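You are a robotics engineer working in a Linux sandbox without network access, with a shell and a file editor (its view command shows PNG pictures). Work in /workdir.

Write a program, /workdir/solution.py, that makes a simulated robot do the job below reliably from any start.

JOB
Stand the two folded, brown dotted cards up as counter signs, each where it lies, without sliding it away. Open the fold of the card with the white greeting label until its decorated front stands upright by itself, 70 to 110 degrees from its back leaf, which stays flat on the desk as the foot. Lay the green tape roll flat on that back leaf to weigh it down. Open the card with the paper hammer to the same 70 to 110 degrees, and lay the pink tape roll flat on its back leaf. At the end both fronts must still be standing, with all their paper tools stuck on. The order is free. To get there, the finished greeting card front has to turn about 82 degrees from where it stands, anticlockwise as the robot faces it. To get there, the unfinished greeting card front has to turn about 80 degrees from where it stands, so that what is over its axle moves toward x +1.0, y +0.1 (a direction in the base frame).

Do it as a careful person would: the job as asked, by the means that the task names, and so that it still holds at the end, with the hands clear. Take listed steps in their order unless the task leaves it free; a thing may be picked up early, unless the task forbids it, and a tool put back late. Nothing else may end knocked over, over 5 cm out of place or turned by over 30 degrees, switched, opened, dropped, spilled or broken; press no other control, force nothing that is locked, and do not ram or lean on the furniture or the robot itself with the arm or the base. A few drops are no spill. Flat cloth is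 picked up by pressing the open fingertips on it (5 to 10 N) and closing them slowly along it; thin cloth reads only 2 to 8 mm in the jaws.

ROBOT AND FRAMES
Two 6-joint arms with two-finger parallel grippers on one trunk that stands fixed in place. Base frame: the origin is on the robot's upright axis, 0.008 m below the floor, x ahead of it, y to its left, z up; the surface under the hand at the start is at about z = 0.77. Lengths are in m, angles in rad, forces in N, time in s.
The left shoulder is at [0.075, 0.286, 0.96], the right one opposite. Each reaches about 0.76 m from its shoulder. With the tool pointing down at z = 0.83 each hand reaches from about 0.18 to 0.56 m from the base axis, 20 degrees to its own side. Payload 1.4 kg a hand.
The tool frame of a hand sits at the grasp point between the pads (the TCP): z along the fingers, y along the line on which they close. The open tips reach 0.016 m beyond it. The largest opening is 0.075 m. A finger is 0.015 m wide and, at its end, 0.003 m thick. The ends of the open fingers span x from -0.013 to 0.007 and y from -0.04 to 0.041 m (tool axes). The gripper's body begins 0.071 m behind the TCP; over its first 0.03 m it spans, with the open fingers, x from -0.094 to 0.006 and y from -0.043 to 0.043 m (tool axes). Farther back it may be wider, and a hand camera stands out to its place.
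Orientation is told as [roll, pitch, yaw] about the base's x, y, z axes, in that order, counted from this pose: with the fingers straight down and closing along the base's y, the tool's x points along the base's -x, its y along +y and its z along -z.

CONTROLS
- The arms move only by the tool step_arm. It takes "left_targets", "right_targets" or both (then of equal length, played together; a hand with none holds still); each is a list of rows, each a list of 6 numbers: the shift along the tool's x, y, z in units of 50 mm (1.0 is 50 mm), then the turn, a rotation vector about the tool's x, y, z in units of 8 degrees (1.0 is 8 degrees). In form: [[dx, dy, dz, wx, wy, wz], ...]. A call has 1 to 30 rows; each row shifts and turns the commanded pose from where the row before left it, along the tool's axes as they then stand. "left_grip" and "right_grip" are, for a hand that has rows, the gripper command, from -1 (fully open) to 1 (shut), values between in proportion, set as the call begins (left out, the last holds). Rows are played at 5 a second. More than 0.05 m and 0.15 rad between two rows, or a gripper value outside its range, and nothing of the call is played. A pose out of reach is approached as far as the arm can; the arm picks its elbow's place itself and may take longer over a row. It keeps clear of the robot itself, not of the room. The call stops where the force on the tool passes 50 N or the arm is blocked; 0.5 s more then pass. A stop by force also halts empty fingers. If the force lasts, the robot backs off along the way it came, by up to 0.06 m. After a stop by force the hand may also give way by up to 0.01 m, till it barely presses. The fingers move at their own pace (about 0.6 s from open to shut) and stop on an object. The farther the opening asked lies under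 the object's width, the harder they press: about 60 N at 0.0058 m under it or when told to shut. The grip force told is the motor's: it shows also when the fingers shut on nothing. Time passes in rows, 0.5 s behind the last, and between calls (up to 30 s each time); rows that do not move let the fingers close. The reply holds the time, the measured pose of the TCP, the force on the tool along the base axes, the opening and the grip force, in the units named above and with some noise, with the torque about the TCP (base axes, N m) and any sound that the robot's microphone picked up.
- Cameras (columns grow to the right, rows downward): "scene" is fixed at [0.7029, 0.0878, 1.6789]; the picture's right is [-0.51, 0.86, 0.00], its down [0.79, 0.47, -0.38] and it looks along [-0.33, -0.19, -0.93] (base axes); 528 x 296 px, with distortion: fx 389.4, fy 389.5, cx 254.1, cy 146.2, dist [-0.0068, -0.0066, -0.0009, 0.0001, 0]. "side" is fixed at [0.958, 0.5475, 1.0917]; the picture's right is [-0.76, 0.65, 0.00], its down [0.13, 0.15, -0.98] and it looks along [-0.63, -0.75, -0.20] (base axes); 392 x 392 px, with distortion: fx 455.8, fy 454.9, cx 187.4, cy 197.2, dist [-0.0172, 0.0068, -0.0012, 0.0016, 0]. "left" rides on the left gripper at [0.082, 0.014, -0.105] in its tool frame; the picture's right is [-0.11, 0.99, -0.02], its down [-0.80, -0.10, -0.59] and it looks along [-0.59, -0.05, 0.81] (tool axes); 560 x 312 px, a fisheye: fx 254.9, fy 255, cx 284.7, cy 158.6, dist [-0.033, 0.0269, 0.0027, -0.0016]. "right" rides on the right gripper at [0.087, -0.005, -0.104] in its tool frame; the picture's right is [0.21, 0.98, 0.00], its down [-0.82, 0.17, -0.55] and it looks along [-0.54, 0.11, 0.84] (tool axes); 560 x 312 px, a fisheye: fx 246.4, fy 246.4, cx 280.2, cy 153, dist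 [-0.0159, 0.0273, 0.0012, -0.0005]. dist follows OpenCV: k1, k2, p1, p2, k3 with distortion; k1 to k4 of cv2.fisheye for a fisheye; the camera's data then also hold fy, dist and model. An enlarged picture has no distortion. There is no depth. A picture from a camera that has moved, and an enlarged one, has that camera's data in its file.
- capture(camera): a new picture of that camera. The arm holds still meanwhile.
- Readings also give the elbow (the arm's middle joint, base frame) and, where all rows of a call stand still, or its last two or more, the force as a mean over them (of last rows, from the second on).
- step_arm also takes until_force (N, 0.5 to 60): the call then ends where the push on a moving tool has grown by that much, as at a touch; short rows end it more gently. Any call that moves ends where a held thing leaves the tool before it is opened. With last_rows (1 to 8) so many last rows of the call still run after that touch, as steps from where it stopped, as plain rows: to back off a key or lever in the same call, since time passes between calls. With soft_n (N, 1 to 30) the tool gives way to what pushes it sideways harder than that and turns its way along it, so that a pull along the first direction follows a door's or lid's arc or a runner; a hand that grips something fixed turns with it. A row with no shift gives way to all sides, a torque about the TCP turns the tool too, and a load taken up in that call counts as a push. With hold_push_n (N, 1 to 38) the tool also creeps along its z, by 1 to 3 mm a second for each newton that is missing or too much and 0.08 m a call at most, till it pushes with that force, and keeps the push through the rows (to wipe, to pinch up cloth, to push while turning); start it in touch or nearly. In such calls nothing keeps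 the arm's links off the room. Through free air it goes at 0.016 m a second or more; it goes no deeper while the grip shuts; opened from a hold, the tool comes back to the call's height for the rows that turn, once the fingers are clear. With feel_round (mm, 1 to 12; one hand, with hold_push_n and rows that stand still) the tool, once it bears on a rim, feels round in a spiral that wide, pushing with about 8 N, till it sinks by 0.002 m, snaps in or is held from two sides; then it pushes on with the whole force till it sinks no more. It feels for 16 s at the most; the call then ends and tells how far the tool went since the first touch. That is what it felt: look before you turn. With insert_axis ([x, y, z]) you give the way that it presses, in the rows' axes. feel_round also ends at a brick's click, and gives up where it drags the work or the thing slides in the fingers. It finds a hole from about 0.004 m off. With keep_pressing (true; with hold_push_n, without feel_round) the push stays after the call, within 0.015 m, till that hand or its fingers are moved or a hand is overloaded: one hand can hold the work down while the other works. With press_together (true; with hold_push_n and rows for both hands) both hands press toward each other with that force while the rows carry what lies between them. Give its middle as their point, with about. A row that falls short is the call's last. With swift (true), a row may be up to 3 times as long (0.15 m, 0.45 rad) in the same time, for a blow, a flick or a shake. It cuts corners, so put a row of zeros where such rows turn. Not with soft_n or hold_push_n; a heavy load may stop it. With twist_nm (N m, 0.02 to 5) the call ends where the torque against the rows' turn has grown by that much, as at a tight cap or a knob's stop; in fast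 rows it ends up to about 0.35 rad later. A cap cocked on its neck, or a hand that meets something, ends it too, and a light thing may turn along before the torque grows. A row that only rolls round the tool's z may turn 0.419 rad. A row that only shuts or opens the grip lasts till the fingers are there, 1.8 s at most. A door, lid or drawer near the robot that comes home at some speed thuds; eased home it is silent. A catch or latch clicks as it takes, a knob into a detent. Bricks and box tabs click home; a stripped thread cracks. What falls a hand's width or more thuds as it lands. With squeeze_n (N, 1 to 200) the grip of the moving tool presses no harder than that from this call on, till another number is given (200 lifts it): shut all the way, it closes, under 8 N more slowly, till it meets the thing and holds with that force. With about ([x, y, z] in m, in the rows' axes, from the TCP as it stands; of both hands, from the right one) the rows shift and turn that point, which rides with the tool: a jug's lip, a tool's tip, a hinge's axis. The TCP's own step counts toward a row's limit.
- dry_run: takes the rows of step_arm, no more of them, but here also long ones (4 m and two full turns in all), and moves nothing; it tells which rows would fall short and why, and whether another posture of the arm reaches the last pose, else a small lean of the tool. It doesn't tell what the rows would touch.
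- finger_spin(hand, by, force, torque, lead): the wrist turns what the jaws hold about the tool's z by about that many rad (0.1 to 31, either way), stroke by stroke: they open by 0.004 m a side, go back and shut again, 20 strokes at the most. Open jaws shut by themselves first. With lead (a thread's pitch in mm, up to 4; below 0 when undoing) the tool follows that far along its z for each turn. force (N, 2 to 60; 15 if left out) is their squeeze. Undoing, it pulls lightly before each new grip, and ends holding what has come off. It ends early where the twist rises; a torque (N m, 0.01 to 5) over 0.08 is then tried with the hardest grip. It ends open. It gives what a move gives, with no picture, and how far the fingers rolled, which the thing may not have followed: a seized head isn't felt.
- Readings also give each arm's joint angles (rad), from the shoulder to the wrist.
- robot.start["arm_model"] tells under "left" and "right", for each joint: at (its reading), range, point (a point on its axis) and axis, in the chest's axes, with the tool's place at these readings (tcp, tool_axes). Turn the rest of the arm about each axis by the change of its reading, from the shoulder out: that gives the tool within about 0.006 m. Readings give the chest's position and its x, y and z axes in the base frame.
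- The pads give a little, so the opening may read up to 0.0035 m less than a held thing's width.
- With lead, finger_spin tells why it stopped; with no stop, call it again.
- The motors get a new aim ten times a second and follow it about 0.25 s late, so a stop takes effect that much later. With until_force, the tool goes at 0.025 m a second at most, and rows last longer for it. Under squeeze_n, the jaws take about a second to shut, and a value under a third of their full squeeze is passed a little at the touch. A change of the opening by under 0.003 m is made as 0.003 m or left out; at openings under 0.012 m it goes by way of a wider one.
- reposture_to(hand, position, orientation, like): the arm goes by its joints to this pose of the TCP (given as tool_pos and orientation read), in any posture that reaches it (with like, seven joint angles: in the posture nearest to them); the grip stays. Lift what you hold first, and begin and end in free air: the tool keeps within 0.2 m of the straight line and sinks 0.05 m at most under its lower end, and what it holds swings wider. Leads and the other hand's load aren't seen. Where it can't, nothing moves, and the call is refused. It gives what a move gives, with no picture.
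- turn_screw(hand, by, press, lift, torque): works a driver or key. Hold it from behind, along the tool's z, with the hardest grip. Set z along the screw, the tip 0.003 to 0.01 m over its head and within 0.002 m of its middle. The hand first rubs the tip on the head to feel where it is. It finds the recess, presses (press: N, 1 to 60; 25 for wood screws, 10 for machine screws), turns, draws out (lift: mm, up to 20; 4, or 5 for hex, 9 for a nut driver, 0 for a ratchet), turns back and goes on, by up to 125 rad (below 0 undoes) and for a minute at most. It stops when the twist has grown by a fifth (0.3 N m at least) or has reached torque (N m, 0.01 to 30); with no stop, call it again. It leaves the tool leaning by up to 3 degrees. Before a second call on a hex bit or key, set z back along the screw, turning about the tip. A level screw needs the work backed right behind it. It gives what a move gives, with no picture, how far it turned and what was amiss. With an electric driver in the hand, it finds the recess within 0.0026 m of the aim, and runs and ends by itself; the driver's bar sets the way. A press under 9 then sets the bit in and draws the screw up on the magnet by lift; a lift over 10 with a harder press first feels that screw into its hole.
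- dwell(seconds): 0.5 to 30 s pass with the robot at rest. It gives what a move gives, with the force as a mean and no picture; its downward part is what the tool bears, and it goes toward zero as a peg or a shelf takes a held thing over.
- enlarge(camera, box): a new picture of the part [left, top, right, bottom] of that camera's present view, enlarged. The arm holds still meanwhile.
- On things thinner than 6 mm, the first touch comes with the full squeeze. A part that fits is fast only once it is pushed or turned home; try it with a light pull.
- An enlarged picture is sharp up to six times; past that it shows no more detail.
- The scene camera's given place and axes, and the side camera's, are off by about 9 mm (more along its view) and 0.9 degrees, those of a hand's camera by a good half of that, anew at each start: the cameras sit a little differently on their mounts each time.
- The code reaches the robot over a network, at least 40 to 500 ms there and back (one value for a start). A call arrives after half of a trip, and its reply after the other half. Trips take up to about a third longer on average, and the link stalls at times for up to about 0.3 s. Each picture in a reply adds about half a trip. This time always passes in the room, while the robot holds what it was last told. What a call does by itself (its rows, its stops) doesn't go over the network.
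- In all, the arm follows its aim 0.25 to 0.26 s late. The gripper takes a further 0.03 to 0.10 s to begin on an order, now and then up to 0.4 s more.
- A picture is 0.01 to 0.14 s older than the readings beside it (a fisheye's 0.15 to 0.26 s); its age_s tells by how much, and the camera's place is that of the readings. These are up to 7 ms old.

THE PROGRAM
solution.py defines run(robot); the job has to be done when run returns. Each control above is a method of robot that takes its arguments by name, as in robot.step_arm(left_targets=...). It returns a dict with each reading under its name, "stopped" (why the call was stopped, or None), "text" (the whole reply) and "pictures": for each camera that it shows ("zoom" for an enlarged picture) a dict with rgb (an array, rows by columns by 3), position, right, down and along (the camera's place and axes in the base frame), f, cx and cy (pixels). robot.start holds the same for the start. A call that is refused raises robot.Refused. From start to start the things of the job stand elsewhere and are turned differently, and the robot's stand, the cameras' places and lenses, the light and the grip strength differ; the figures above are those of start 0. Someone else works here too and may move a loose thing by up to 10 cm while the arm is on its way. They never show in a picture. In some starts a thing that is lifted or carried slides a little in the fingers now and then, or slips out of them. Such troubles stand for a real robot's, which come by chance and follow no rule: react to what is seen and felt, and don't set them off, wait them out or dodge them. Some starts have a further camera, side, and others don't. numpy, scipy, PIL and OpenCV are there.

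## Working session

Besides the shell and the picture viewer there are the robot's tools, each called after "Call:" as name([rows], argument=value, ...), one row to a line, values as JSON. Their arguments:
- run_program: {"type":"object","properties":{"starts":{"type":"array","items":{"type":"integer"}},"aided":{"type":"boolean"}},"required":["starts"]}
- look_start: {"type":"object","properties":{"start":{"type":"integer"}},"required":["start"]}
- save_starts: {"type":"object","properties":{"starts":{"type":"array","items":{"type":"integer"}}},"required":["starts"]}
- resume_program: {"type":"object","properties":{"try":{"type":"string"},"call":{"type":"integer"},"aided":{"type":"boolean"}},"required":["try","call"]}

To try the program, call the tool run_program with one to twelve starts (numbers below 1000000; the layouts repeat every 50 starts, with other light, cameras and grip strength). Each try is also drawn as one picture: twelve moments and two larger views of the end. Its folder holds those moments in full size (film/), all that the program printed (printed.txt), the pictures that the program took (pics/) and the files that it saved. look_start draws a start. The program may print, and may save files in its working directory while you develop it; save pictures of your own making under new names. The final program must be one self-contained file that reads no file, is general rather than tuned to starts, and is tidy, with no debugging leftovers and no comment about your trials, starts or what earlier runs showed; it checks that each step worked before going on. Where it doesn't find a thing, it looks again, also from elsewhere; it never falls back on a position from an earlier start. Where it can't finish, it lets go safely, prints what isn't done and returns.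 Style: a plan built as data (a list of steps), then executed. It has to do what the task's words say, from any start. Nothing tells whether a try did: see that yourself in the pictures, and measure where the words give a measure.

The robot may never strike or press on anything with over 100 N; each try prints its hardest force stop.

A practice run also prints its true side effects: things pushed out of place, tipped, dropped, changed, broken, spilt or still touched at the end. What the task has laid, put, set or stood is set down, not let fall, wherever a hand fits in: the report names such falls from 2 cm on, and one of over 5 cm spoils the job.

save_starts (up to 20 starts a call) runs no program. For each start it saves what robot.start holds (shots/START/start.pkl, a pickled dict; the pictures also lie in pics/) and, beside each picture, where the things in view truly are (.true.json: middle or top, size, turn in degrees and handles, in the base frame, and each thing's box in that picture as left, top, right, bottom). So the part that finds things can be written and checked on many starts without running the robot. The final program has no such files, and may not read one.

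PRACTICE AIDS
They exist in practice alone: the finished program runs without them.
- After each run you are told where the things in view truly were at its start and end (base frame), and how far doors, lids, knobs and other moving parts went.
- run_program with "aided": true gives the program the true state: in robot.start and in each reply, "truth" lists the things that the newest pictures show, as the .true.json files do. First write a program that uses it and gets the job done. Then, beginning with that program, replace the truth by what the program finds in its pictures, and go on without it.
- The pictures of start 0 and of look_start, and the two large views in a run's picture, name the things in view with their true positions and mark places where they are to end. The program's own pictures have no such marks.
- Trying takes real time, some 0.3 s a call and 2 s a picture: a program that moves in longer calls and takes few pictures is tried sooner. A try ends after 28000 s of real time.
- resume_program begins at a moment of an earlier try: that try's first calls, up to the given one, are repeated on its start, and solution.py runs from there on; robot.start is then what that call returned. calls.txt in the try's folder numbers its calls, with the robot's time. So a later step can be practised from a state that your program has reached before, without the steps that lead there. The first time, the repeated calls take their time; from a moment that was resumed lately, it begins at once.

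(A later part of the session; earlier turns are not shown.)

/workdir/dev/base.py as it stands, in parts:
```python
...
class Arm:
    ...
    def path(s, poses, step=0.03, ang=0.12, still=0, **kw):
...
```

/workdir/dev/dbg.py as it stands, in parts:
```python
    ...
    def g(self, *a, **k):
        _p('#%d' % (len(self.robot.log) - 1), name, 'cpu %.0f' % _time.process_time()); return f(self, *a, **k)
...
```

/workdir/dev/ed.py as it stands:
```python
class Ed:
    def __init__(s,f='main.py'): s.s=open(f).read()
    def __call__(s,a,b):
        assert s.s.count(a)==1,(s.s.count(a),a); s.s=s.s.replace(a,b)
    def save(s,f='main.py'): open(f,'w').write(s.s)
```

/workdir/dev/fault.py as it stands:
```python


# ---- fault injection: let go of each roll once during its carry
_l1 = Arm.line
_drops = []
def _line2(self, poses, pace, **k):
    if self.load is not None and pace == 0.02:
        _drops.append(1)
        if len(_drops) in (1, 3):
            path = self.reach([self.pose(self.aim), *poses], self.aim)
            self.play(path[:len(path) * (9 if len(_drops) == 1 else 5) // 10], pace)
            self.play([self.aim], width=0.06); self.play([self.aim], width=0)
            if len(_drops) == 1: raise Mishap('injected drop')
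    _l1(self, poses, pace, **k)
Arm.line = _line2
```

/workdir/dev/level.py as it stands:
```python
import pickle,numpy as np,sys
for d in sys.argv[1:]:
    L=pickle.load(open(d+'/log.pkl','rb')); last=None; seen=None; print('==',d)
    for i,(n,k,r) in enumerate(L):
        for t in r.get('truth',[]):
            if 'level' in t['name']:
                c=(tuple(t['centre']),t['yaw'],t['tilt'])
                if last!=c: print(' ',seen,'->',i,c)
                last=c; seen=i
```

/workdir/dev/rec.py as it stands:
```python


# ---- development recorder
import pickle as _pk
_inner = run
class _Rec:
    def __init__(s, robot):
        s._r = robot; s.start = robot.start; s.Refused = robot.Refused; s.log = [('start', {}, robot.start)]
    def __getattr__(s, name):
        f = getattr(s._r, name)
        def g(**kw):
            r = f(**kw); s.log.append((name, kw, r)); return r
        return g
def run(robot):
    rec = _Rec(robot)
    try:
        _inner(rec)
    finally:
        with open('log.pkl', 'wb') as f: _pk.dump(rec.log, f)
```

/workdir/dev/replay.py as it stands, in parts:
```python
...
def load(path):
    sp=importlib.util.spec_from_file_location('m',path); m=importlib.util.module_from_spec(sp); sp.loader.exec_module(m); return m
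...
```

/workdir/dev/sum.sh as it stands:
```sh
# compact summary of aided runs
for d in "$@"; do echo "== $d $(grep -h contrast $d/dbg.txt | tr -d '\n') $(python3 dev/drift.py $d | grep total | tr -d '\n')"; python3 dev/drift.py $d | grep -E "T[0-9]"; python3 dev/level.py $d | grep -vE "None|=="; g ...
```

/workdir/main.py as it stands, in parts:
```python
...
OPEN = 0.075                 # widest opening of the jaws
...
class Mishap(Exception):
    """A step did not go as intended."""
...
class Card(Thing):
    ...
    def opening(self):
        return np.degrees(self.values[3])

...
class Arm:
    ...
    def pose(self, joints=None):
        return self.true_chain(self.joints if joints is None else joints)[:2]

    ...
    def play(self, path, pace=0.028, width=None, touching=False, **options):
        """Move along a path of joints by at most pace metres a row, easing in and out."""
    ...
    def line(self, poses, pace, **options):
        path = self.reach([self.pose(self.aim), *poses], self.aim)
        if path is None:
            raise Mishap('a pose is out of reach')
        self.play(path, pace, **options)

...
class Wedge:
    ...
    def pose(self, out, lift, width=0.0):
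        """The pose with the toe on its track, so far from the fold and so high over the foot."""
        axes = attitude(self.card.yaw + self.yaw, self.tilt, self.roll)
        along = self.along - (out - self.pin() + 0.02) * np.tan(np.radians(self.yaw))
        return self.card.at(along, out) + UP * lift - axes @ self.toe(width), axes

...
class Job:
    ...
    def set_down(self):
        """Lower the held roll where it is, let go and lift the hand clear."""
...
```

```bash
cd /workdir && grep -n "injected" runs/018_start57/dbg.txt; awk '/injected/{f=1} f' runs/018_start57/dbg.txt | grep -v "line err" | cut -c1-150 | head -32; grep -n "green roll True" runs/018_start57/dbg.txt | cut -c1-150; cat dev/ims.py
```

```text
84:!! injected drop
!! injected drop
#93 back_off cpu 19
#94 set_down cpu 19
  #101 see label card True 0.89/92/15 10 xy [542.7 197.9] yaw 90.8 open 87.2 size [150.7 105.9] | true [540. 197. 752.] yaw 91.1 open 86.2 desk 752.7
  #101 see green roll False False 4 [495.2 104.1  21.9  14.7] | true [465. 105. 885.] tilt 12 desk 752.7
  #103 see green roll False False 4 [495.2 104.1  21.9  14.7] | true [424.  54. 871.] tilt 23 desk 752.7
  #105 see green roll False False 6 [495.2 104.1  21.9  14.7] | true [361.  57. 931.] tilt 23 desk 752.7
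  #107 see green roll False 0.29/31/2M 6 [495.2 104.1  21.9  14.7] | true [466.  43. 926.] tilt 65 desk 752.7
  #110 see green roll False 0.38/32/13 6 [495.2 104.1  21.9  14.7] | true [404.   9. 908.] tilt 66 desk 752.7
  #112 see green roll False False 6 [495.2 104.1  21.9  14.7] | true [ 230. -286.  971.] tilt 65 desk 752.7
  #114 see green roll False 0.31/32/17M 6 [495.2 104.1  21.9  14.7] | true [ 225. -111.  940.] tilt 67 desk 752.7
  #116 see green roll False 0.33/33/17M 6 [495.2 104.1  21.9  14.7] | true [257. 132. 944.] tilt 66 desk 752.7
  #118 see green roll False 0.32/25/32M 6 [495.2 104.1  21.9  14.7] | true [ 309. -257.  952.] tilt 33 desk 752.7
  #120 see green roll False False 4 [495.2 104.1  21.9  14.7] | true [333. -60. 950.] tilt 33 desk 752.7
  #122 see green roll False False 4 [495.2 104.1  21.9  14.7] | true [338. 139. 930.] tilt 23 desk 752.7
  #124 see green roll False 0.42/33/34M 8 [495.2 104.1  21.9  14.7] | true [ 443. -233.  936.] tilt 66 desk 752.7
  #126 see green roll False 0.33/33/2M 8 [495.2 104.1  21.9  14.7] | true [450. -41. 933.] tilt 66 desk 752.7
  #128 see green roll False 0.38/32/13M 6 [495.2 104.1  21.9  14.7] | true [449. 155. 910.] tilt 68 desk 752.7
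!! a thing is nowhere to be seen
#128 back_off cpu 26
  #130 see label card True 0.99/94/6 2 xy [544.  196.7] yaw 91.1 open 86.5 size [150.7 105.9] | true [540. 197. 752.] yaw 91.1 open 86.2 desk 752.4
  #130 see green roll False False 4 [495.2 104.3  21.9  14.7] | true [444. 116. 875.] tilt 68 desk 752.4
  #132 see green roll False False 4 [495.2 104.3  21.9  14.7] | true [408.  64. 865.] tilt 66 desk 752.4
  #134 see green roll False 0.36/33/2M 6 [495.2 104.3  21.9  14.7] | true [335.  73. 908.] tilt 67 desk 752.4
  #136 see green roll False False 4 [495.2 104.3  21.9  14.7] | true [431.  48. 917.] tilt 66 desk 752.4
  #139 see green roll False False 6 [495.2 104.3  21.9  14.7] | true [ 234. -238.  975.] tilt 67 desk 752.4
  #141 see green roll False False 6 [495.2 104.3  21.9  14.7] | true [169. -90. 930.] tilt 67 desk 752.4
  #143 see green roll False False 8 [495.2 104.3  21.9  14.7] | true [183. 115. 975.] tilt 66 desk 752.4
  #145 see green roll False False 6 [495.2 104.3  21.9  14.7] | true [ 283. -240.  935.] tilt 66 desk 752.4
  #147 see green roll False 0.45/33/8M 6 [495.2 104.3  21.9  14.7] | true [300. -59. 932.] tilt 67 desk 752.4
  #149 see green roll False 0.43/35/17M 6 [495.2 104.3  21.9  14.7] | true [322. 155. 933.] tilt 67 desk 752.4
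  #151 see green roll False 0.45/33/35M 6 [495.2 104.3  21.9  14.7] | true [ 443. -235.  934.] tilt 66 desk 752.4
15:  #19 see green roll True 1.00/36/0 2 [325.9 174.9  21.7  14.8] | true [324. 176. 759.] tilt 0 desk 754.8
72:  #82 see green roll True 1.00/36/1 2 [323.3 175.3  21.8  14.7] | true [324. 176. 759.] tilt 0 desk 753.3
78:  #84 see green roll True 1.00/36/0 2 [323.5 175.3  21.9  14.6] | true [324. 176. 759.] tilt 0 desk 753.1
80:  #86 see green roll True 0.94/36/1 2 [324.2 175.2  21.9  14.7] | true [324. 176. 759.] tilt 0 desk 753.0
188:  #265 see green roll True 0.97/36/5M 6 [412.   38.2  22.1  14.7] | true [410.  40. 759.] tilt 0 desk 752.0
214:  #294 see green roll True 0.97/36/0 2 [411.7  39.1  22.1  14.7] | true [410.  40. 759.] tilt 0 desk 751.7
220:  #296 see green roll True 1.00/36/0 2 [412.   39.   22.1  14.7] | true [410.  40. 759.] tilt 0 desk 751.8
222:  #298 see green roll True 0.89/36/0 6 [412.   39.2  22.1  14.8] | true [410.  40. 759.] tilt 0 desk 751.7
235:  #316 see green roll True 0.86/29/4M 6 [465.5  64.6  22.1  14.8] | true [463.  65. 759.] tilt 0 desk 751.6
241:  #318 see green roll True 1.00/36/0 2 [465.4  65.   22.1  14.8] | true [463.  65. 759.] tilt 0 desk 751.6
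243:  #320 see green roll True 0.89/36/1 2 [465.1  65.4  22.1  14.8] | true [463.  65. 759.] tilt 0 desk 751.6
255:  #333 see green roll True 1.00/36/0 2 [548.  142.6  22.1  14.7] | true [546. 141. 760.] tilt 0 desk 751.6
import sys,pickle,cv2,numpy as np
d=pickle.load(open(sys.argv[1]+'/ims.pkl','rb')); im=[cv2.imdecode(d[int(k)],1) for k in sys.argv[2:]]
if len(im)>1 and len(im)%2: im.append(im[0]*0)
cv2.imwrite('/workdir/m.png',np.vstack([np.hstack(im[i:i+2]) for i in range(0,len(im),2)]) if len(im)>1 else cv2.resize(im[0],None,fx=2,fy=2))
```

```bash
cd /workdir && sed -n 80,92p runs/018_start57/dbg.txt | cut -c1-170; sed -n 86,102p runs/018_start57/calls.txt | cut -c1-200; python3 - <<'E'
import pickle,numpy as np
L=pickle.load(open('runs/018_start57/log.pkl','rb'))
for n in range(86,102):
    r=L[n][2]; t=[ (np.round(np.array(t['centre'])*1000),t['tilt']) for t in r.get('truth',[]) if 'green paper' in t['name']]
    print(n,L[n][0],{k:v for k,v in L[n][1].items() if 'targets' not in k},r.get('right_grip_width'),r.get('right_finger_force'),r.get('stopped'),t)
E
python3 dev/ims.py runs/018_start57 86 101 107 130
```

```text
  #86 see green roll True 0.94/36/1 2 [324.2 175.2  21.9  14.7] | true [324. 176. 759.] tilt 0 desk 753.0
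    #87 line err [-0.3 -0.2 -0.9] tip h 2.0 w 74.9 Fz 2.7 
  choose carry_route right [0.0] gap 40.3 leeway 0.98 elbow 1.04
    #90 line err [ 1.2  1.2 -0.2] tip h 30.9 w 40.6 Fz -3.0 
!! injected drop
#93 back_off cpu 19
#94 set_down cpu 19
    #95 line err [ 1.  -0.2  3.9] tip h 5.6 w 0.0 Fz 1.9 [542. 196.] 87.4/0
    #97 line err [ 0.4 -1.6 -2.8] tip h 28.3 w 19.2 Fz -1.6 [540. 197.] 86.2/0
    #99 line err [ 0.3  1.1 -0.1] tip h 61.0 w 19.2 Fz -2.1 [540. 197.] 86.2/0
  #101 see label card True 0.89/92/15 10 xy [542.7 197.9] yaw 90.8 open 87.2 size [150.7 105.9] | true [540. 197. 752.] yaw 91.1 open 86.2 desk 752.7
  #101 see green roll False False 4 [495.2 104.1  21.9  14.7] | true [465. 105. 885.] tilt 12 desk 752.7
  #103 see green roll False False 4 [495.2 104.1  21.9  14.7] | true [424.  54. 871.] tilt 23 desk 752.7
86 206.7 s capture
87 209.5 s step_arm
88 211.8 s step_arm
89 213.6 s step_arm
90 215.9 s step_arm
91 219.7 s step_arm
92 221.8 s step_arm
93 223.7 s step_arm
94 225.4 s step_arm
95 228.6 s step_arm
96 235.1 s step_arm
97 237.7 s step_arm
98 239.7 s step_arm
99 242.0 s step_arm
100 244.8 s step_arm
101 245.3 s capture
102 249.8 s step_arm
86 capture {'camera': 'right'} None None None [(array([324., 176., 759.]), 0)]
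87 step_arm {} 0.0749 0.0 None [(array([324., 176., 759.]), 0)]
88 step_arm {'squeeze_n': 15, 'right_grip': 1.0} 0.0509 0.0 None [(array([324., 176., 759.]), 0)]
89 step_arm {} 0.0408 9.8 None [(array([323., 176., 759.]), 0)]
90 step_arm {} 0.0406 10.0 None [(array([324., 178., 788.]), 0)]
91 step_arm {} 0.0406 9.1 None [(array([494., 108., 789.]), 0)]
92 step_arm {'right_grip': -0.6000000000000001} 0.0595 0.1 None [(array([494., 108., 760.]), 0)]
93 step_arm {'right_grip': 1.0} 0.0415 0.0 None [(array([494., 108., 760.]), 0)]
94 step_arm {'right_grip': 1.0} 0.0146 0.1 None [(array([494., 108., 760.]), 0)]
95 step_arm {} 0.0 0.1 None [(array([494., 108., 760.]), 0)]
96 step_arm {'right_grip': -0.6533333333333333} 0.0192 0.0 None [(array([499., 109., 760.]), 0)]
97 step_arm {} 0.0192 0.1 None [(array([494., 102., 777.]), 2)]
98 step_arm {'right_grip': -1.0} 0.0192 0.1 None [(array([494., 103., 782.]), 2)]
99 step_arm {} 0.0192 0.0 None [(array([495., 103., 810.]), 2)]
100 step_arm {'right_grip': -1.0} 0.0192 0.1 None [(array([465., 105., 885.]), 12)]
101 capture {'camera': 'right'} None None None [(array([465., 105., 885.]), 12)]
```

View /workdir/m.png

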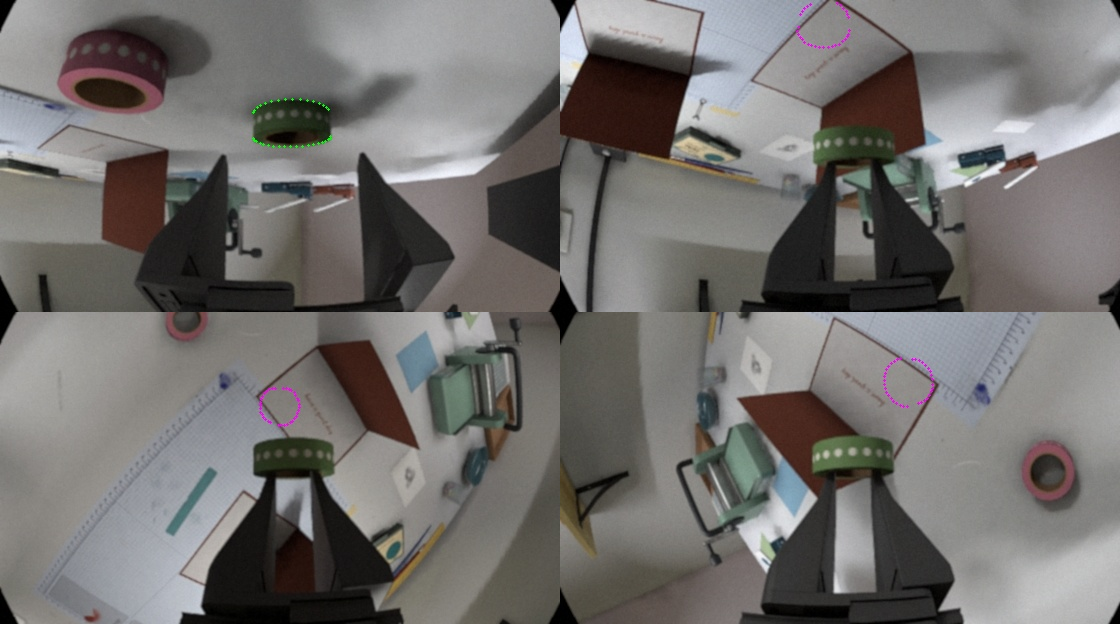

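```bash
cd /workdir && python3 - <<'E'
import sys; sys.path.insert(0,'dev')
from ed import Ed
r=Ed()
r("""    def look(self):
""","""    def grip(self):
        \"\"\"Shut the jaws gently until they stand still. Gives their opening.\"\"\"
        before = np.inf
        while before - self.width > 0.001:
            before = self.width
            self.play([self.aim], width=0, touching=True, squeeze_n=15)
        return self.width

    def look(self):
""")
r("""        arm.play([arm.aim], width=0, touching=True, squeeze_n=15)
        arm.play([arm.aim], touching=True)
        if abs(arm.width - 2""","""        if abs(arm.grip() - 2""")
r("""        arm = self.arm
        position, axes = arm.pose(arm.aim)
        resting =""","""        arm = self.arm
        if arm.grip() < EMPTY:
            raise Mishap('the roll has slipped out')
        position, axes = arm.pose(arm.aim)
        resting =""")
r("""            arm.play([arm.aim], width=0, touching=True)
            if arm.width > 0.01:
                self.set_down()
""","""            with suppress(Mishap):
                self.set_down()
""")
r("""                arm.play([arm.aim], width=OPEN)
                arm.line([(position + 0.03""","""                arm.play([arm.aim], width=OPEN if arm.width > EMPTY else 0)
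                arm.line([(position + 0.03""")
r("""TIP = 0.016 ""","""EMPTY = 0.005                # shut jaws that read less hold nothing
TIP = 0.016 """)
r.save()
E
cat main.py dev/dbg.py dev/fault.py dev/rec.py > solution.py
```

```text
(no output)
```

Call:
run_program(starts=[57,52,55], aided=true)

```text
start 57: the program ran to its end; ended at 406 s after 177 calls; force stops 0; side effects: none; picture: runs/019_start57/film.png
truly, at the start (base frame, m): finished greeting card front middle [0.543, 0.14, 0.76], turned to 7.8 degrees (shut 0.0, open 120.0); green paper tape roll middle [0.324, 0.176, 0.759], turned 35.0 degrees; finished greeting card middle [0.543, 0.14, 0.752], turned -2.0 degrees; unfinished greeting card front middle [0.608, -0.056, 0.762], turned to 10.0 degrees (shut 0.0, open 120.0); pink paper tape roll middle [0.349, 0.079, 0.759], turned 157.0 degrees; unfinished greeting card middle [0.607, -0.057, 0.752], turned -80.0 degrees; long-nosed paper pliers middle [0.49, 0.14, 0.761], turned -2.0 degrees; paper spirit level middle [0.511, -0.05, 0.752], turned -78.0 degrees; paper clamp middle [0.535, 0.126, 0.763], turned -2.0 degrees; glued greeting label middle [0.538, 0.156, 0.758], turned 15.0 degrees; grey paper spanner middle [0.58, -0.016, 0.766], turned -80.0 degrees; red paper screwdriver middle [0.598, -0.057, 0.765], turned -80.0 degrees; glued yellow paper screwdriver middle [0.579, 0.151, 0.759], turned -2.0 degrees; red paper pliers middle [0.594, 0.125, 0.763], turned -2.0 degrees; paper hammer middle [0.6, -0.012, 0.762], turned -80.0 degrees; blue paper pliers middle [0.602, -0.106, 0.766], turned -80.0 degrees
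truly, at the end (base frame, m): finished greeting card front middle [0.544, 0.188, 0.804], turned to 84.0 degrees (shut 0.0, open 120.0); green paper tape roll middle [0.545, 0.134, 0.76], turned 79.0 degrees; finished greeting card middle [0.543, 0.14, 0.752], turned -1.0 degrees; unfinished greeting card front middle [0.663, -0.046, 0.805], turned to 91.3 degrees (shut 0.0, open 120.0); pink paper tape roll middle [0.608, -0.056, 0.76], turned 112.0 degrees; unfinished greeting card middle [0.61, -0.055, 0.752], turned -80.0 degrees; white tag scrap middle [0.429, 0.465, 0.752], turned -139.0 degrees; narrow white card scrap middle [0.445, -0.449, 0.752], turned -85.0 degrees; tag hole punch lever middle [0.47, 0.658, 0.796], turned to -0.0 degrees (shut 0.0, open 18.0); circle punch lever middle [0.525, 0.538, 0.796], turned to -0.0 degrees (shut 0.0, open 18.0); happy birthday stamp block middle [0.51, -0.437, 0.766], turned -94.0 degrees; tag hole punch middle [0.471, 0.658, 0.77], turned -88.0 degrees; happy birthday cling stamp middle [0.51, -0.437, 0.754], turned -94.0 degrees; circle punch middle [0.526, 0.538, 0.77], turned -108.0 degrees; copper ink pad lid middle [0.523, -0.566, 0.767], turned to -0.0 degrees (shut 0.0, open 178.0); copper ink pad middle [0.524, -0.566, 0.758], turned -88.0 degrees
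truly, parts that move: finished greeting card front turns from 0 (shut) to 120 (open) degrees: 7.8 at the start, 7.8 to 91.1 on the way, 84 at the end; unfinished greeting card front turns from 0 (shut) to 120 (open) degrees: 10 at the start, 9.9 to 91.7 on the way, 91.3 at the end; tag hole punch lever turns from 0 (shut) to 18 (open) degrees: -0 at the start, -0 to -0 on the way, -0 at the end; circle punch lever turns from 0 (shut) to 18 (open) degrees: -0 at the start, -0 to -0 on the way, -0 at the end; copper ink pad lid turns from 0 (shut) to 178 (open) degrees: -0 at the start, -0 to -0 on the way, -0 at the end; press crank turns from 0 (shut) to 360 (open) degrees: 0 at the start, 0 to 0 on the way, 0 at the end
weigh label card green roll - injected drop
weigh hammer card pink roll - the roll has slipped out

start 52: the program ran to its end; ended at 349 s after 191 calls; force stops 0; side effects: none; picture: runs/019_start52/film.png
truly, at the start (base frame, m): finished greeting card front middle [0.563, 0.114, 0.761], turned to 7.8 degrees (shut 0.0, open 120.0); green paper tape roll middle [0.376, 0.169, 0.76], turned -176.0 degrees; finished greeting card middle [0.563, 0.114, 0.753], turned -3.0 degrees; unfinished greeting card front middle [0.624, -0.084, 0.763], turned to 10.0 degrees (shut 0.0, open 120.0); pink paper tape roll middle [0.371, -0.181, 0.76], turned 79.0 degrees; unfinished greeting card middle [0.623, -0.084, 0.753], turned -81.0 degrees; circle punch lever middle [0.464, 0.554, 0.797], turned to -0.0 degrees (shut 0.0, open 18.0); circle punch middle [0.465, 0.554, 0.771], turned -92.0 degrees; white tag scrap middle [0.468, 0.398, 0.753], turned -74.0 degrees; paper spirit level middle [0.527, -0.075, 0.753], turned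 -79.0 degrees; tag hole punch lever middle [0.499, 0.633, 0.797], turned to -0.0 degrees (shut 0.0, open 18.0); tag hole punch middle [0.5, 0.633, 0.771], turned -89.0 degrees; red paper screwdriver middle [0.613, -0.085, 0.766], turned -81.0 degrees; grey paper spanner middle [0.596, -0.042, 0.768], turned -81.0 degrees; blue paper pliers middle [0.617, -0.134, 0.767], turned -81.0 degrees; long-nosed paper pliers middle [0.51, 0.115, 0.762], turned -3.0 degrees
truly, at the end (base frame, m): 
truly, parts that move: finished greeting card front turns from 0 (shut) to 120 (open) degrees: 7.8 at the start, 7.8 to 90.2 on the way, 90 at the end; unfinished greeting card front turns from 0 (shut) to 120 (open) degrees: 10 at the start, 10 to 90.6 on the way, 90.5 at the end; circle punch lever turns from 0 (shut) to 18 (open) degrees: -0 at the start, -0 to -0 on the way, -0 at the end; tag hole punch lever turns from 0 (shut) to 18 (open) degrees: -0 at the start, -0 to -0 on the way, -0 at the end
weigh label card green roll - injected drop
weigh hammer card pink roll - a thing is not where it was
weigh hammer card pink roll - the roll has slipped out

start 55: the program ran to its end; ended at 351 s after 190 calls; force stops 0; side effects: none; picture: runs/019_start55/film.png
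truly, at the start (base frame, m): finished greeting card front middle [0.554, 0.056, 0.773], turned to 7.8 degrees (shut 0.0, open 120.0); green paper tape roll middle [0.275, 0.002, 0.773], turned 129.0 degrees; finished greeting card middle [0.554, 0.056, 0.765], turned -10.0 degrees; unfinished greeting card front middle [0.591, -0.148, 0.775], turned to 10.0 degrees (shut 0.0, open 120.0); pink paper tape roll middle [0.337, -0.209, 0.773], turned -29.0 degrees; unfinished greeting card middle [0.59, -0.148, 0.766], turned -88.0 degrees; long-nosed paper pliers middle [0.502, 0.064, 0.774], turned -10.0 degrees; paper spirit level middle [0.496, -0.128, 0.766], turned -86.0 degrees; paper clamp middle [0.544, 0.044, 0.776], turned -10.0 degrees; glued greeting label middle [0.551, 0.072, 0.771], turned 7.0 degrees; red paper screwdriver middle [0.58, -0.147, 0.778], turned -88.0 degrees; blue paper pliers middle [0.577, -0.196, 0.779], turned -88.0 degrees; grey paper spanner middle [0.568, -0.103, 0.78], turned -88.0 degrees; glued yellow paper screwdriver middle [0.591, 0.062, 0.772], turned -10.0 degrees; red paper pliers middle [0.603, 0.034, 0.776], turned -10.0 degrees; paper hammer middle [0.589, -0.103, 0.776], turned -88.0 degrees
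truly, at the end (base frame, m): finished greeting card front middle [0.564, 0.112, 0.818], turned to 94.1 degrees (shut 0.0, open 120.0); green paper tape roll middle [0.555, 0.051, 0.773], turned -168.0 degrees; finished greeting card middle [0.554, 0.056, 0.765], turned -11.0 degrees; unfinished greeting card front middle [0.645, -0.146, 0.818], turned to 91.9 degrees (shut 0.0, open 120.0); pink paper tape roll middle [0.589, -0.146, 0.773], turned -65.0 degrees; unfinished greeting card middle [0.591, -0.148, 0.766], turned -88.0 degrees; narrow white card scrap middle [0.374, -0.513, 0.765], turned -93.0 degrees; happy birthday stamp block middle [0.46, -0.514, 0.779], turned -95.0 degrees; happy birthday cling stamp middle [0.46, -0.514, 0.768], turned -95.0 degrees; copper ink pad lid middle [0.434, -0.64, 0.78], turned to -0.0 degrees (shut 0.0, open 178.0); copper ink pad middle [0.435, -0.64, 0.772], turned -96.0 degrees; circle punch lever middle [0.545, 0.489, 0.809], turned to -0.0 degrees (shut 0.0, open 18.0); wide white card scrap middle [0.357, -0.752, 0.765], turned -100.0 degrees; white tag scrap middle [0.505, 0.383, 0.765], turned -37.0 degrees; glue stick cap middle [0.451, -0.763, 0.84], turned -96.0 degrees; tag hole punch lever middle [0.555, 0.579, 0.809], turned to -0.0 degrees (shut 0.0, open 18.0)
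truly, parts that move: finished greeting card front turns from 0 (shut) to 120 (open) degrees: 7.8 at the start, 7.8 to 94.1 on the way, 94.1 at the end; unfinished greeting card front turns from 0 (shut) to 120 (open) degrees: 10 at the start, 10 to 92 on the way, 91.9 at the end; circle punch lever turns from 0 (shut) to 18 (open) degrees: -0 at the start, -0 to -0 on the way, -0 at the end; tag hole punch lever turns from 0 (shut) to 18 (open) degrees: -0 at the start, -0 to -0 on the way, -0 at the end; copper ink pad lid turns from 0 (shut) to 178 (open) degrees: -0 at the start, -0 to -0 on the way, -0 at the end
weigh label card green roll - injected drop
weigh hammer card pink roll - the roll has slipped out
```

```bash
cd /workdir && sh dev/sum.sh runs/019*; python3 - <<'E'
import pickle,numpy as np
L=pickle.load(open('runs/019_start57/log.pkl','rb')); last=None
for n in range(60,len(L)):
    r=L[n][2]; t=[t['now'] for t in r.get('truth',[]) if t['name']=='finished greeting card front']
    if t and t!=last: print(n,L[n][0],r.get('clock'),t); last=t
E
awk '/^#.. weigh/{f=1} f' runs/019_start57/dbg.txt | head -44 | cut -c1-150; tail -4 runs/019_start52/dbg.txt | cut -c1-170
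```

```text
== runs/019_start52   contrast 1.56 yaw 10  contrast 2.98 yaw 88   total hammer 3 mm -0.6 deg open 90.5  total label 1 mm 0.0 deg open 90.0
h stand #23 10: (0,0|10) (0,1|10) (0,1|36) (1,1|56) (1,1|55 T2) (1,-0|55)
h stand #38 55: (0,0|55) (1,1|51) (2,1|60) (2,1|90 T1) (2,1|91)
!! injected drop
!! the roll has slipped out
  #100 see green roll False False 4 [517.   86.6  21.9  14.7] | true [516.  84. 761.] tilt 0 desk 755.0
  #127 see pink roll True 1.00/36/2M 6 [ 378.1 -114.2   22.    14.4] desk 754.2
!! a thing is not where it was
!! the roll has slipped out
!! the roll has slipped out
  #154 see pink roll False False 4 [620.9 -77.3  22.   14.5] | true [ 457. -108.  760.] tilt 0 desk 753.8
  #156 see pink roll False False 4 [620.9 -77.3  22.   14.5] | true [ 457. -108.  760.] tilt 0 desk 753.8
  #158 see pink roll False False 4 [620.9 -77.3  22.   14.5] | true [ 457. -108.  760.] tilt 0 desk 753.8
  #160 see pink roll False False 4 [620.9 -77.3  22.   14.5] | true [ 457. -108.  760.] tilt 0 desk 753.8
  #163 see pink roll True 1.00/36/11M 6 [ 455.5 -101.9   22.    14.5] desk 753.8
== runs/019_start55   contrast 1.54 yaw 2  contrast 2.85 yaw 79   total hammer 1 mm 0.0 deg open 91.9  total label 1 mm 0.0 deg open 94.1
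!! injected drop
!! the roll has slipped out
  #112 see label card True 1.00/79/2M 4 xy [561.6 107.9] yaw 80.4 open 68.7 size [150.3 105.5] | true [563. 107. 766.] yaw 79.6 open 68.3 desk 764.2
!! the roll has slipped out
!! the roll has slipped out
  #145 see pink roll False False 4 [ 588.3 -147.8   22.1   14.7] | true [ 426. -183.  773.] tilt 0 desk 764.3
  #147 see pink roll False False 4 [ 588.3 -147.8   22.1   14.7] | true [ 426. -183.  773.] tilt 0 desk 764.3
  #149 see pink roll False False 4 [ 588.3 -147.8   22.1   14.7] | true [ 426. -183.  773.] tilt 0 desk 764.3
  #151 see pink roll True 1.00/18/10M 6 [ 428.1 -184.6   22.1   14.7] | true [ 426. -183.  773.] tilt 0 desk 764.3
== runs/019_start57   contrast 2.88 yaw 89  contrast 1.41 yaw 11   total hammer 2 mm -0.6 deg open 91.3  total label 1 mm 1.2 deg open 84.0
  #3 see label card False 0.54/90/0 2 xy [653.4 -47.1] yaw 12.0 open 9.2 size [149. 105.] | true [545. 192. 752.] yaw 87.7 open 7.8 desk 770.0
!! injected drop
!! the roll has slipped out
  #121 see label card True 1.00/101/0M 2 xy [544.9 194.8] yaw 89.1 open 83.9 size [151.2 106. ] | true [544. 193. 752.] yaw 88.9 open 84.0 desk 752.3
!! the roll has slipped out
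!! the roll has slipped out
  #146 see pink roll False False 4 [607.8 -56.7  22.   14.7] | true [447.  14. 759.] tilt 0 desk 751.9
  #148 see pink roll True 1.00/22/12M 6 [447.8  16.4  22.   14.7] | true [447.  14. 759.] tilt 0 desk 751.8
60 capture None [7.8]
63 step_arm 158.2 [30.1]
64 step_arm 160.6 [53.4]
65 step_arm 162.9 [52.9]
66 step_arm 165.7 [54.5]
73 step_arm 182.8 [53.5]
74 step_arm 185.2 [65.4]
75 step_arm 187.6 [91.1]
76 step_arm 189.8 [90.6]
94 step_arm 227.5 [90.7]
109 step_arm 256.2 [88.9]
110 step_arm 258.0 [85.9]
111 step_arm 260.5 [84.2]
116 step_arm 271.2 [84.1]
117 step_arm 274.0 [84.0]
#83 weigh cpu 20
  choose plan_transfer right [45.0, 0.0, 0.057, -15.0] gap 33.0 leeway 0.52 elbow 0.55
  choose pick_azimuth right [61.016] gap 24.8 leeway 1.24 elbow 1.70
  choose carry_route right [0.0] gap 39.6 leeway 0.98 elbow 1.06
#83 pick cpu 20
  #85 see green roll True 1.00/36/1 2 [324.1 175.5  22.   14.8] | true [324. 176. 759.] tilt 0 desk 752.8
    #86 line err [0.2 0.5 1.4] tip h 24.5 w 74.9 Fz 1.9 
  #87 see green roll True 1.00/36/4 2 [325.8 174.9  22.   14.8] | true [324. 176. 759.] tilt 0 desk 752.7
    #88 line err [-0.3  0.1  0.5] tip h 3.5 w 74.9 Fz 2.7 
  choose carry_route right [0.0] gap 39.0 leeway 0.98 elbow 1.05
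    #92 line err [ 0.4 -0.  -2. ] tip h 29.0 w 40.3 Fz -2.8 
!! injected drop
#95 back_off cpu 21
#95 set_down cpu 21
!! the roll has slipped out
    #100 line err [-0.7 -1.5 -5. ] tip h 56.2 w 0.7 Fz -3.4 [544. 192.] 90.7/0
  #102 see label card True 0.98/99/3 2 xy [545.6 193.9] yaw 89.0 open 90.9 size [151.2 105.8] | true [544. 192. 752.] yaw 88.9 open 90.7 desk 752.7
  #102 see green roll True 0.97/33/0 2 [497.6 105.2  22.   14.8] | true [496. 104. 760.] tilt 0 desk 752.6
#102 weigh cpu 21
  choose plan_transfer right [45.0, 0.0, 0.057, -15.0] gap 33.2 leeway 0.50 elbow 0.53
  choose pick_azimuth right [42.778] gap 24.8 leeway 1.08 elbow 1.37
  choose carry_route right [0.0] gap 52.8 leeway 0.98 elbow 1.05
#102 pick cpu 21
  #104 see green roll True 0.97/36/2 2 [498.3 103.8  22.   14.8] | true [496. 104. 760.] tilt 0 desk 752.3
    #105 line err [ 0.5 -0.9  1.4] tip h 24.6 w 74.9 Fz 1.7 [544. 192.] 90.7/0
  #106 see green roll True 0.94/36/0 2 [498.6 103.8  22.   14.8] | true [496. 104. 760.] tilt 0 desk 752.3
    #107 line err [ 0.2 -0.6  0.6] tip h 3.7 w 74.9 Fz 2.4 [544. 192.] 90.7/0
  choose carry_route right [0.0] gap 52.8 leeway 0.98 elbow 1.05
    #111 line err [ 0.7  0.1 -1.8] tip h 29.4 w 43.2 Fz -2.6 [544. 193.] 84.2/0
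    #112 line err [-0.5  0.3  0.2] tip h 31.2 w 43.2 Fz 0.6 [544. 193.] 84.2/0
  #113 see label card True 0.99/76/2 2 xy [545.9 192.3] yaw 88.7 open 90.5 size [151.2 106. ] | true [544. 193. 752.] yaw 88.9 open 84.2 desk 752.3
    #114 line err [-0.4 -0.4  1.2] tip h 14.3 w 43.2 Fz 1.5 [544. 193.] 84.2/0
#114 set_down cpu 22
    #116 line err [-0.7 -0.3 -1. ] tip h 0.5 w 43.2 Fz 1.2 [544. 193.] 84.1/0
    #118 line err [ 0.7  0.7 -1.3] tip h 29.8 w 62.2 Fz -2.8 [544. 193.] 84.0/0
    #119 line err [-0.2  0.2 -0.8] tip h 30.3 w 62.2 Fz -2.1 [544. 193.] 84.0/0
  #121 see label card True 1.00/101/0M 2 xy [544.9 194.8] yaw 89.1 open 83.9 size [151.2 106. ] | true [544. 193. 752.] yaw 88.9 open 84.0 desk 752.3
  #121 see green roll True 0.97/36/0 2 [546.1 135.4  22.1  14.8] | true [545. 134. 760.] tilt 0 desk 752.2
  #123 see hammer card True 1.00/97/1 2 xy [664.3 -46.4] yaw 9.9 open 91.8 size [148.3 105.6] | true [661. -46. 752.] yaw 9.8 open 91.6 desk 752.2
  #125 see pink roll True 1.00/36/0 2 [351.6  77.9  22.   14.7] | true [349.  79. 759.] tilt 0 desk 752.3
#125 weigh cpu 23
  choose plan_transfer right [40.0, 0.0, 0.057, 0.0] gap 38.0 leeway 1.02 elbow 1.18
  choose pick_azimuth right [52.321] gap 39.1 leeway 1.08 elbow 1.94
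  choose carry_route right [0.0] gap 67.1 leeway 1.10 elbow 1.51
  #188 see green roll True 0.94/36/0 2 [561.6 116.1  22.1  14.7] | true [563. 108. 761.] tilt 0 desk 753.6
  #190 see hammer card True 1.00/71/2 2 xy [678.9 -68.3] yaw 8.9 open 90.3 size [148.1 105.5] | true [678. -75. 753.] yaw 8.6 open 90.5 desk 753.6
  #190 see pink roll True 1.00/25/0 2 [625.1 -78.3  22.   14.5] | true [624. -85. 761.] tilt 0 desk 753.6
#190 park cpu 27
```

```bash
cd /workdir && python3 - <<'E'
import pickle,numpy as np
for d,rg in (('55',range(94,122)),('57',range(86,93)),('57',range(105,118))):
    L=pickle.load(open('runs/019_start%s/log.pkl'%d,'rb'))
    for n in rg:
        r=L[n][2]; T={t['name']:t for t in r.get('truth',[])}
        f=T.get('finished greeting card front',{}); c=T.get('finished greeting card',{}); g=T.get('green paper tape roll',{})
        if L[n][0]=='capture': continue
        print(d,n,L[n][1].get('right_grip'),r.get('right_grip_width'),r.get('right_finger_force'),r.get('right_force'),r.get('right_tool_pos'),f.get('now'),c.get('centre'),c.get('tilt'),g.get('centre'),g.get('tilt'))
E
awk '/injected/{f=1} f' runs/019_start55/dbg.txt | sed -n 5,11p | cut -c1-150
```

```text
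55 94 1.0 0.0422 0.0 [-0.6, -0.3, 0.4] [0.5062, 0.0015, 0.8095] 93.1 [0.554, 0.056, 0.765] 0 [0.505, 0.008, 0.773] 1
55 95 1.0 0.0215 0.2 [0.8, 2.0, -0.4] [0.5074, 0.0014, 0.8097] 93.1 [0.554, 0.056, 0.765] 0 [0.505, 0.008, 0.773] 1
55 96 1.0 0.0 46.5 [-2.8, -1.6, 0.9] [0.5072, 0.0017, 0.8095] 93.1 [0.554, 0.056, 0.765] 0 [0.505, 0.008, 0.773] 1
55 97 1.0 0.0 45.3 [-0.6, 0.3, 0.0] [0.5073, 0.0017, 0.8096] 93.1 [0.554, 0.056, 0.765] 0 [0.505, 0.008, 0.773] 1
55 98 1.0 0.0 46.1 [-1.4, 0.3, 1.2] [0.5073, 0.0017, 0.8096] 93.1 [0.554, 0.056, 0.765] 0 [0.505, 0.008, 0.773] 1
55 99 None 0.0 46.2 [-0.6, -0.3, -1.6] [0.5064, 0.0008, 0.8413] 93.1 [0.554, 0.056, 0.765] 0 [0.505, 0.008, 0.773] 1
55 100 -1.0 0.0749 0.1 [-6.2, -11.3, -1.1] [0.4668, 0.0735, 0.9261] 93.1 [0.554, 0.056, 0.765] 0 [0.505, 0.008, 0.773] 1
55 102 -1.0 0.0749 0.0 [3.0, 2.8, -1.4] [0.5029, 0.0082, 0.8278] 93.1 [0.554, 0.056, 0.765] 0 [0.505, 0.008, 0.773] 1
55 104 None 0.0749 0.0 [0.5, 0.2, 2.2] [0.5038, 0.0066, 0.8054] 93.1 [0.554, 0.056, 0.765] 0 [0.505, 0.008, 0.773] 1
55 106 None 0.0749 0.1 [0.4, -0.2, 2.2] [0.5041, 0.0074, 0.7841] 93.1 [0.554, 0.056, 0.765] 0 [0.505, 0.008, 0.773] 1
55 107 1.0 0.0541 0.1 [-1.6, -1.7, 0.7] [0.5026, 0.0078, 0.7808] 93.0 [0.554, 0.056, 0.766] 0 [0.505, 0.008, 0.773] 1
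55 108 1.0 0.0403 18.4 [1.8, 2.3, 0.8] [0.5028, 0.0076, 0.781] 89.3 [0.554, 0.056, 0.766] 0 [0.504, 0.009, 0.773] 1
55 109 1.0 0.0403 17.8 [0.8, -0.7, 1.0] [0.5028, 0.0075, 0.7808] 73.2 [0.554, 0.056, 0.766] 0 [0.504, 0.009, 0.773] 1
55 110 None 0.0403 18.2 [-0.5, 0.4, -2.3] [0.5027, 0.0064, 0.8092] 68.3 [0.554, 0.056, 0.766] 0 [0.503, 0.008, 0.801] 1
55 111 None 0.0403 18.1 [-5.5, -1.6, 0.8] [0.5459, -0.0001, 0.8099] 68.3 [0.554, 0.056, 0.766] 0 [0.544, 0.004, 0.804] 0
55 113 None 0.0403 18.4 [-7.2, -4.0, -0.1] [0.5536, 0.0504, 0.7931] 68.3 [0.554, 0.056, 0.766] 0 [0.553, 0.051, 0.786] 0
55 114 1.0 0.0403 17.7 [-1.6, -2.2, -0.1] [0.5546, 0.0506, 0.7911] 68.3 [0.554, 0.056, 0.766] 0 [0.554, 0.051, 0.784] 0
55 115 None 0.0403 18.2 [-3.4, -2.4, 2.9] [0.5541, 0.05, 0.7822] 68.8 [0.554, 0.056, 0.766] 0 [0.554, 0.051, 0.775] 0
55 116 -0.6533333333333333 0.0624 0.1 [-0.6, 0.0, 1.3] [0.556, 0.0509, 0.7831] 69.2 [0.554, 0.056, 0.765] 0 [0.554, 0.051, 0.773] 0
55 117 None 0.0624 0.1 [1.4, 1.4, -1.4] [0.5558, 0.0498, 0.8153] 69.2 [0.554, 0.056, 0.765] 0 [0.554, 0.051, 0.773] 0
55 118 None 0.0624 0.0 [7.1, 3.4, -2.5] [0.5451, -0.001, 0.8077] 69.2 [0.554, 0.056, 0.765] 0 [0.554, 0.051, 0.773] 0
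55 119 -1.0 0.0749 0.1 [3.0, 1.2, -1.0] [0.4996, -0.0058, 0.9071] 69.2 [0.554, 0.056, 0.765] 0 [0.554, 0.051, 0.773] 0
55 121 -1.0 0.0749 0.1 [3.5, 2.4, 0.3] [0.5289, -0.1236, 0.9235] 69.2 [0.554, 0.056, 0.765] 0 [0.554, 0.051, 0.773] 0
57 86 None 0.0749 0.1 [0.0, 0.9, 1.9] [0.3215, 0.1725, 0.7929] 90.6 [0.543, 0.14, 0.752] 0 [0.324, 0.176, 0.759] 0
57 88 None 0.0749 0.0 [-0.4, 0.5, 2.7] [0.323, 0.1715, 0.7717] 90.6 [0.543, 0.14, 0.752] 0 [0.324, 0.176, 0.759] 0
57 89 1.0 0.0509 0.1 [-2.1, -4.6, 2.4] [0.3222, 0.1722, 0.7709] 90.6 [0.543, 0.14, 0.752] 0 [0.324, 0.176, 0.759] 0
57 90 1.0 0.0403 15.9 [-0.7, -1.6, 1.5] [0.323, 0.1717, 0.771] 90.6 [0.543, 0.14, 0.752] 0 [0.324, 0.177, 0.759] 0
57 91 1.0 0.0403 15.2 [-0.3, -0.9, 1.4] [0.323, 0.1717, 0.771] 90.6 [0.543, 0.14, 0.752] 0 [0.324, 0.177, 0.759] 0
57 92 None 0.0403 15.3 [-1.3, 0.0, -2.8] [0.3238, 0.1712, 0.7972] 90.6 [0.543, 0.14, 0.752] 0 [0.324, 0.176, 0.784] 0
57 105 None 0.0749 0.1 [-0.3, 1.9, 1.7] [0.4949, 0.0991, 0.7926] 90.7 [0.543, 0.14, 0.752] 0 [0.496, 0.104, 0.76] 0
57 107 None 0.0749 0.0 [0.0, 0.7, 2.4] [0.4948, 0.0997, 0.7718] 90.7 [0.543, 0.14, 0.752] 0 [0.496, 0.104, 0.76] 0
57 108 1.0 0.0569 0.0 [-2.8, -2.9, 2.8] [0.4943, 0.0991, 0.7686] 90.7 [0.543, 0.14, 0.752] 0 [0.496, 0.104, 0.76] 0
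57 109 1.0 0.0432 16.6 [-1.6, -1.0, 2.9] [0.4941, 0.0994, 0.7688] 88.9 [0.543, 0.14, 0.752] 0 [0.497, 0.104, 0.76] 0
57 110 1.0 0.0432 15.5 [-0.9, -1.0, 0.6] [0.4941, 0.0994, 0.7688] 85.9 [0.543, 0.14, 0.752] 0 [0.497, 0.104, 0.76] 0
57 111 None 0.0432 16.0 [2.0, 2.2, -2.6] [0.4953, 0.1002, 0.7975] 84.2 [0.543, 0.14, 0.752] 0 [0.498, 0.105, 0.787] 0
57 112 None 0.0432 16.8 [-6.5, -3.5, 0.6] [0.5303, 0.0832, 0.7995] 84.2 [0.543, 0.14, 0.752] 0 [0.529, 0.09, 0.79] 1
57 114 None 0.0432 16.1 [-3.5, -2.6, 1.5] [0.5435, 0.1295, 0.7832] 84.2 [0.543, 0.14, 0.752] 0 [0.545, 0.134, 0.773] 0
57 115 1.0 0.0432 16.2 [-6.4, -5.2, 0.0] [0.5434, 0.1297, 0.7812] 84.2 [0.543, 0.14, 0.752] 0 [0.545, 0.134, 0.771] 0
57 116 None 0.0432 15.9 [-4.7, -3.1, 1.2] [0.5432, 0.1296, 0.7695] 84.1 [0.543, 0.14, 0.752] 0 [0.545, 0.134, 0.76] 0
57 117 -0.6533333333333333 0.0622 0.1 [-0.7, -0.6, 0.4] [0.5439, 0.1289, 0.7698] 84.0 [0.543, 0.14, 0.752] 0 [0.545, 0.134, 0.76] 0
    #99 line err [-0.7  0.   1.8] tip h 63.0 w 0.0 Fz -1.6 
  #101 see label card True 0.98/102/1 2 xy [561.4 109.5] yaw 80.5 open 93.1 size [150.4 105.6] | true [563. 107. 766.] yaw 79.6 open 93.1 desk 764.6
  #101 see green roll True 0.92/36/1 2 [504.2   8.6  22.1  14.8] | true [505.   8. 773.] tilt 1 desk 764.3
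#101 weigh cpu 16
  choose plan_transfer right [40.0, 0.0, 0.057, 0.0] gap 40.0 leeway 0.56 elbow 0.59
  choose pick_azimuth right [34.758] gap 40.7 leeway 1.23 elbow 1.54
  choose carry_route right [0.0] gap 62.9 leeway 0.86 elbow 0.96
```

```bash
cd /workdir && head -16 runs/019_start57/dbg.txt | cut -c1-170; head -5 runs/018_start57/dbg.txt | cut -c1-170; python3 dev/ims.py runs/019_start57 3 5 7 9
```

```text
#0 survey cpu 0
#0 park cpu 0
  #3 see label card False 0.54/90/0 2 xy [653.4 -47.1] yaw 12.0 open 9.2 size [149. 105.] | true [545. 192. 752.] yaw 87.7 open 7.8 desk 770.0
  #5 see label card True 0.97/90/2 2 xy [543.7 200.5] yaw 89.5 open 5.2 size [149.6 104.6] | true [545. 192. 752.] yaw 87.7 open 7.8 desk 755.7
  contrast 2.88 yaw 89
  #7 see hammer card True 1.00/89/3 2 xy [664.7 -45.3] yaw 11.3 open 9.4 size [147.2 104.9] | true [659. -47. 752.] yaw 10.4 open 10.0 desk 744.6
  contrast 1.41 yaw 11
#7 calibrate cpu 5
  #9 see label card True 0.82/79/4 10 xy [546.7 194. ] yaw 88.8 open 5.5 size [151.2 104.8] | true [545. 192. 752.] yaw 87.7 open 7.8 desk 751.8
  #11 see hammer card True 1.00/82/3 2 xy [664.7 -52.4] yaw 10.8 open 9.5 size [146.1 104.8] | true [659. -47. 752.] yaw 10.4 open 10.0 desk 747.6
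  #13 see label card True 0.94/102/12 6 xy [545.7 197.3] yaw 89.2 open 7.4 size [150.1 104.6] | true [545. 192. 752.] yaw 87.7 open 7.8 desk 751.2
  #15 see hammer card True 0.96/100/5 2 xy [660.9 -42.4] yaw 10.7 open 9.7 size [147.2 105.1] | true [659. -47. 752.] yaw 10.4 open 10.0 desk 756.1
  #17 see label card True 0.95/106/2 2 xy [547.4 193.7] yaw 88.0 open 7.8 size [150.6 104.9] | true [545. 192. 752.] yaw 87.7 open 7.8 desk 757.1
  #19 see hammer card True 0.98/96/2 2 xy [661.3 -46.1] yaw 10.0 open 9.9 size [147.5 105.1] | true [659. -47. 752.] yaw 10.4 open 10.0 desk 757.0
  tips True [  6.2   4.7 -14.2] -> [  7.8   4.2 -13.2] off [-0.  -0.9  0.4 -0.3 -0.3  1.7]
  #21 see green roll True 1.00/36/0 2 [325.3 175.7  21.9  14.9] | true [324. 176. 759.] tilt 0 desk 754.2
#0 survey cpu 0
#0 park cpu 0
  #3 see label card True 1.00/90/2 2 xy [665.7 -44.5] yaw 11.2 open 9.4 size [147.7 105.1] | true [545. 192. 752.] yaw 87.7 open 7.8 desk 743.4
  contrast 1.39 yaw 11
  #5 see hammer card True 0.94/90/2 2 xy [547.  196.9] yaw 89.8 open 5.6 size [151.1 104.8] | true [659. -47. 752.] yaw 10.4 open 10.0 desk 746.8
```

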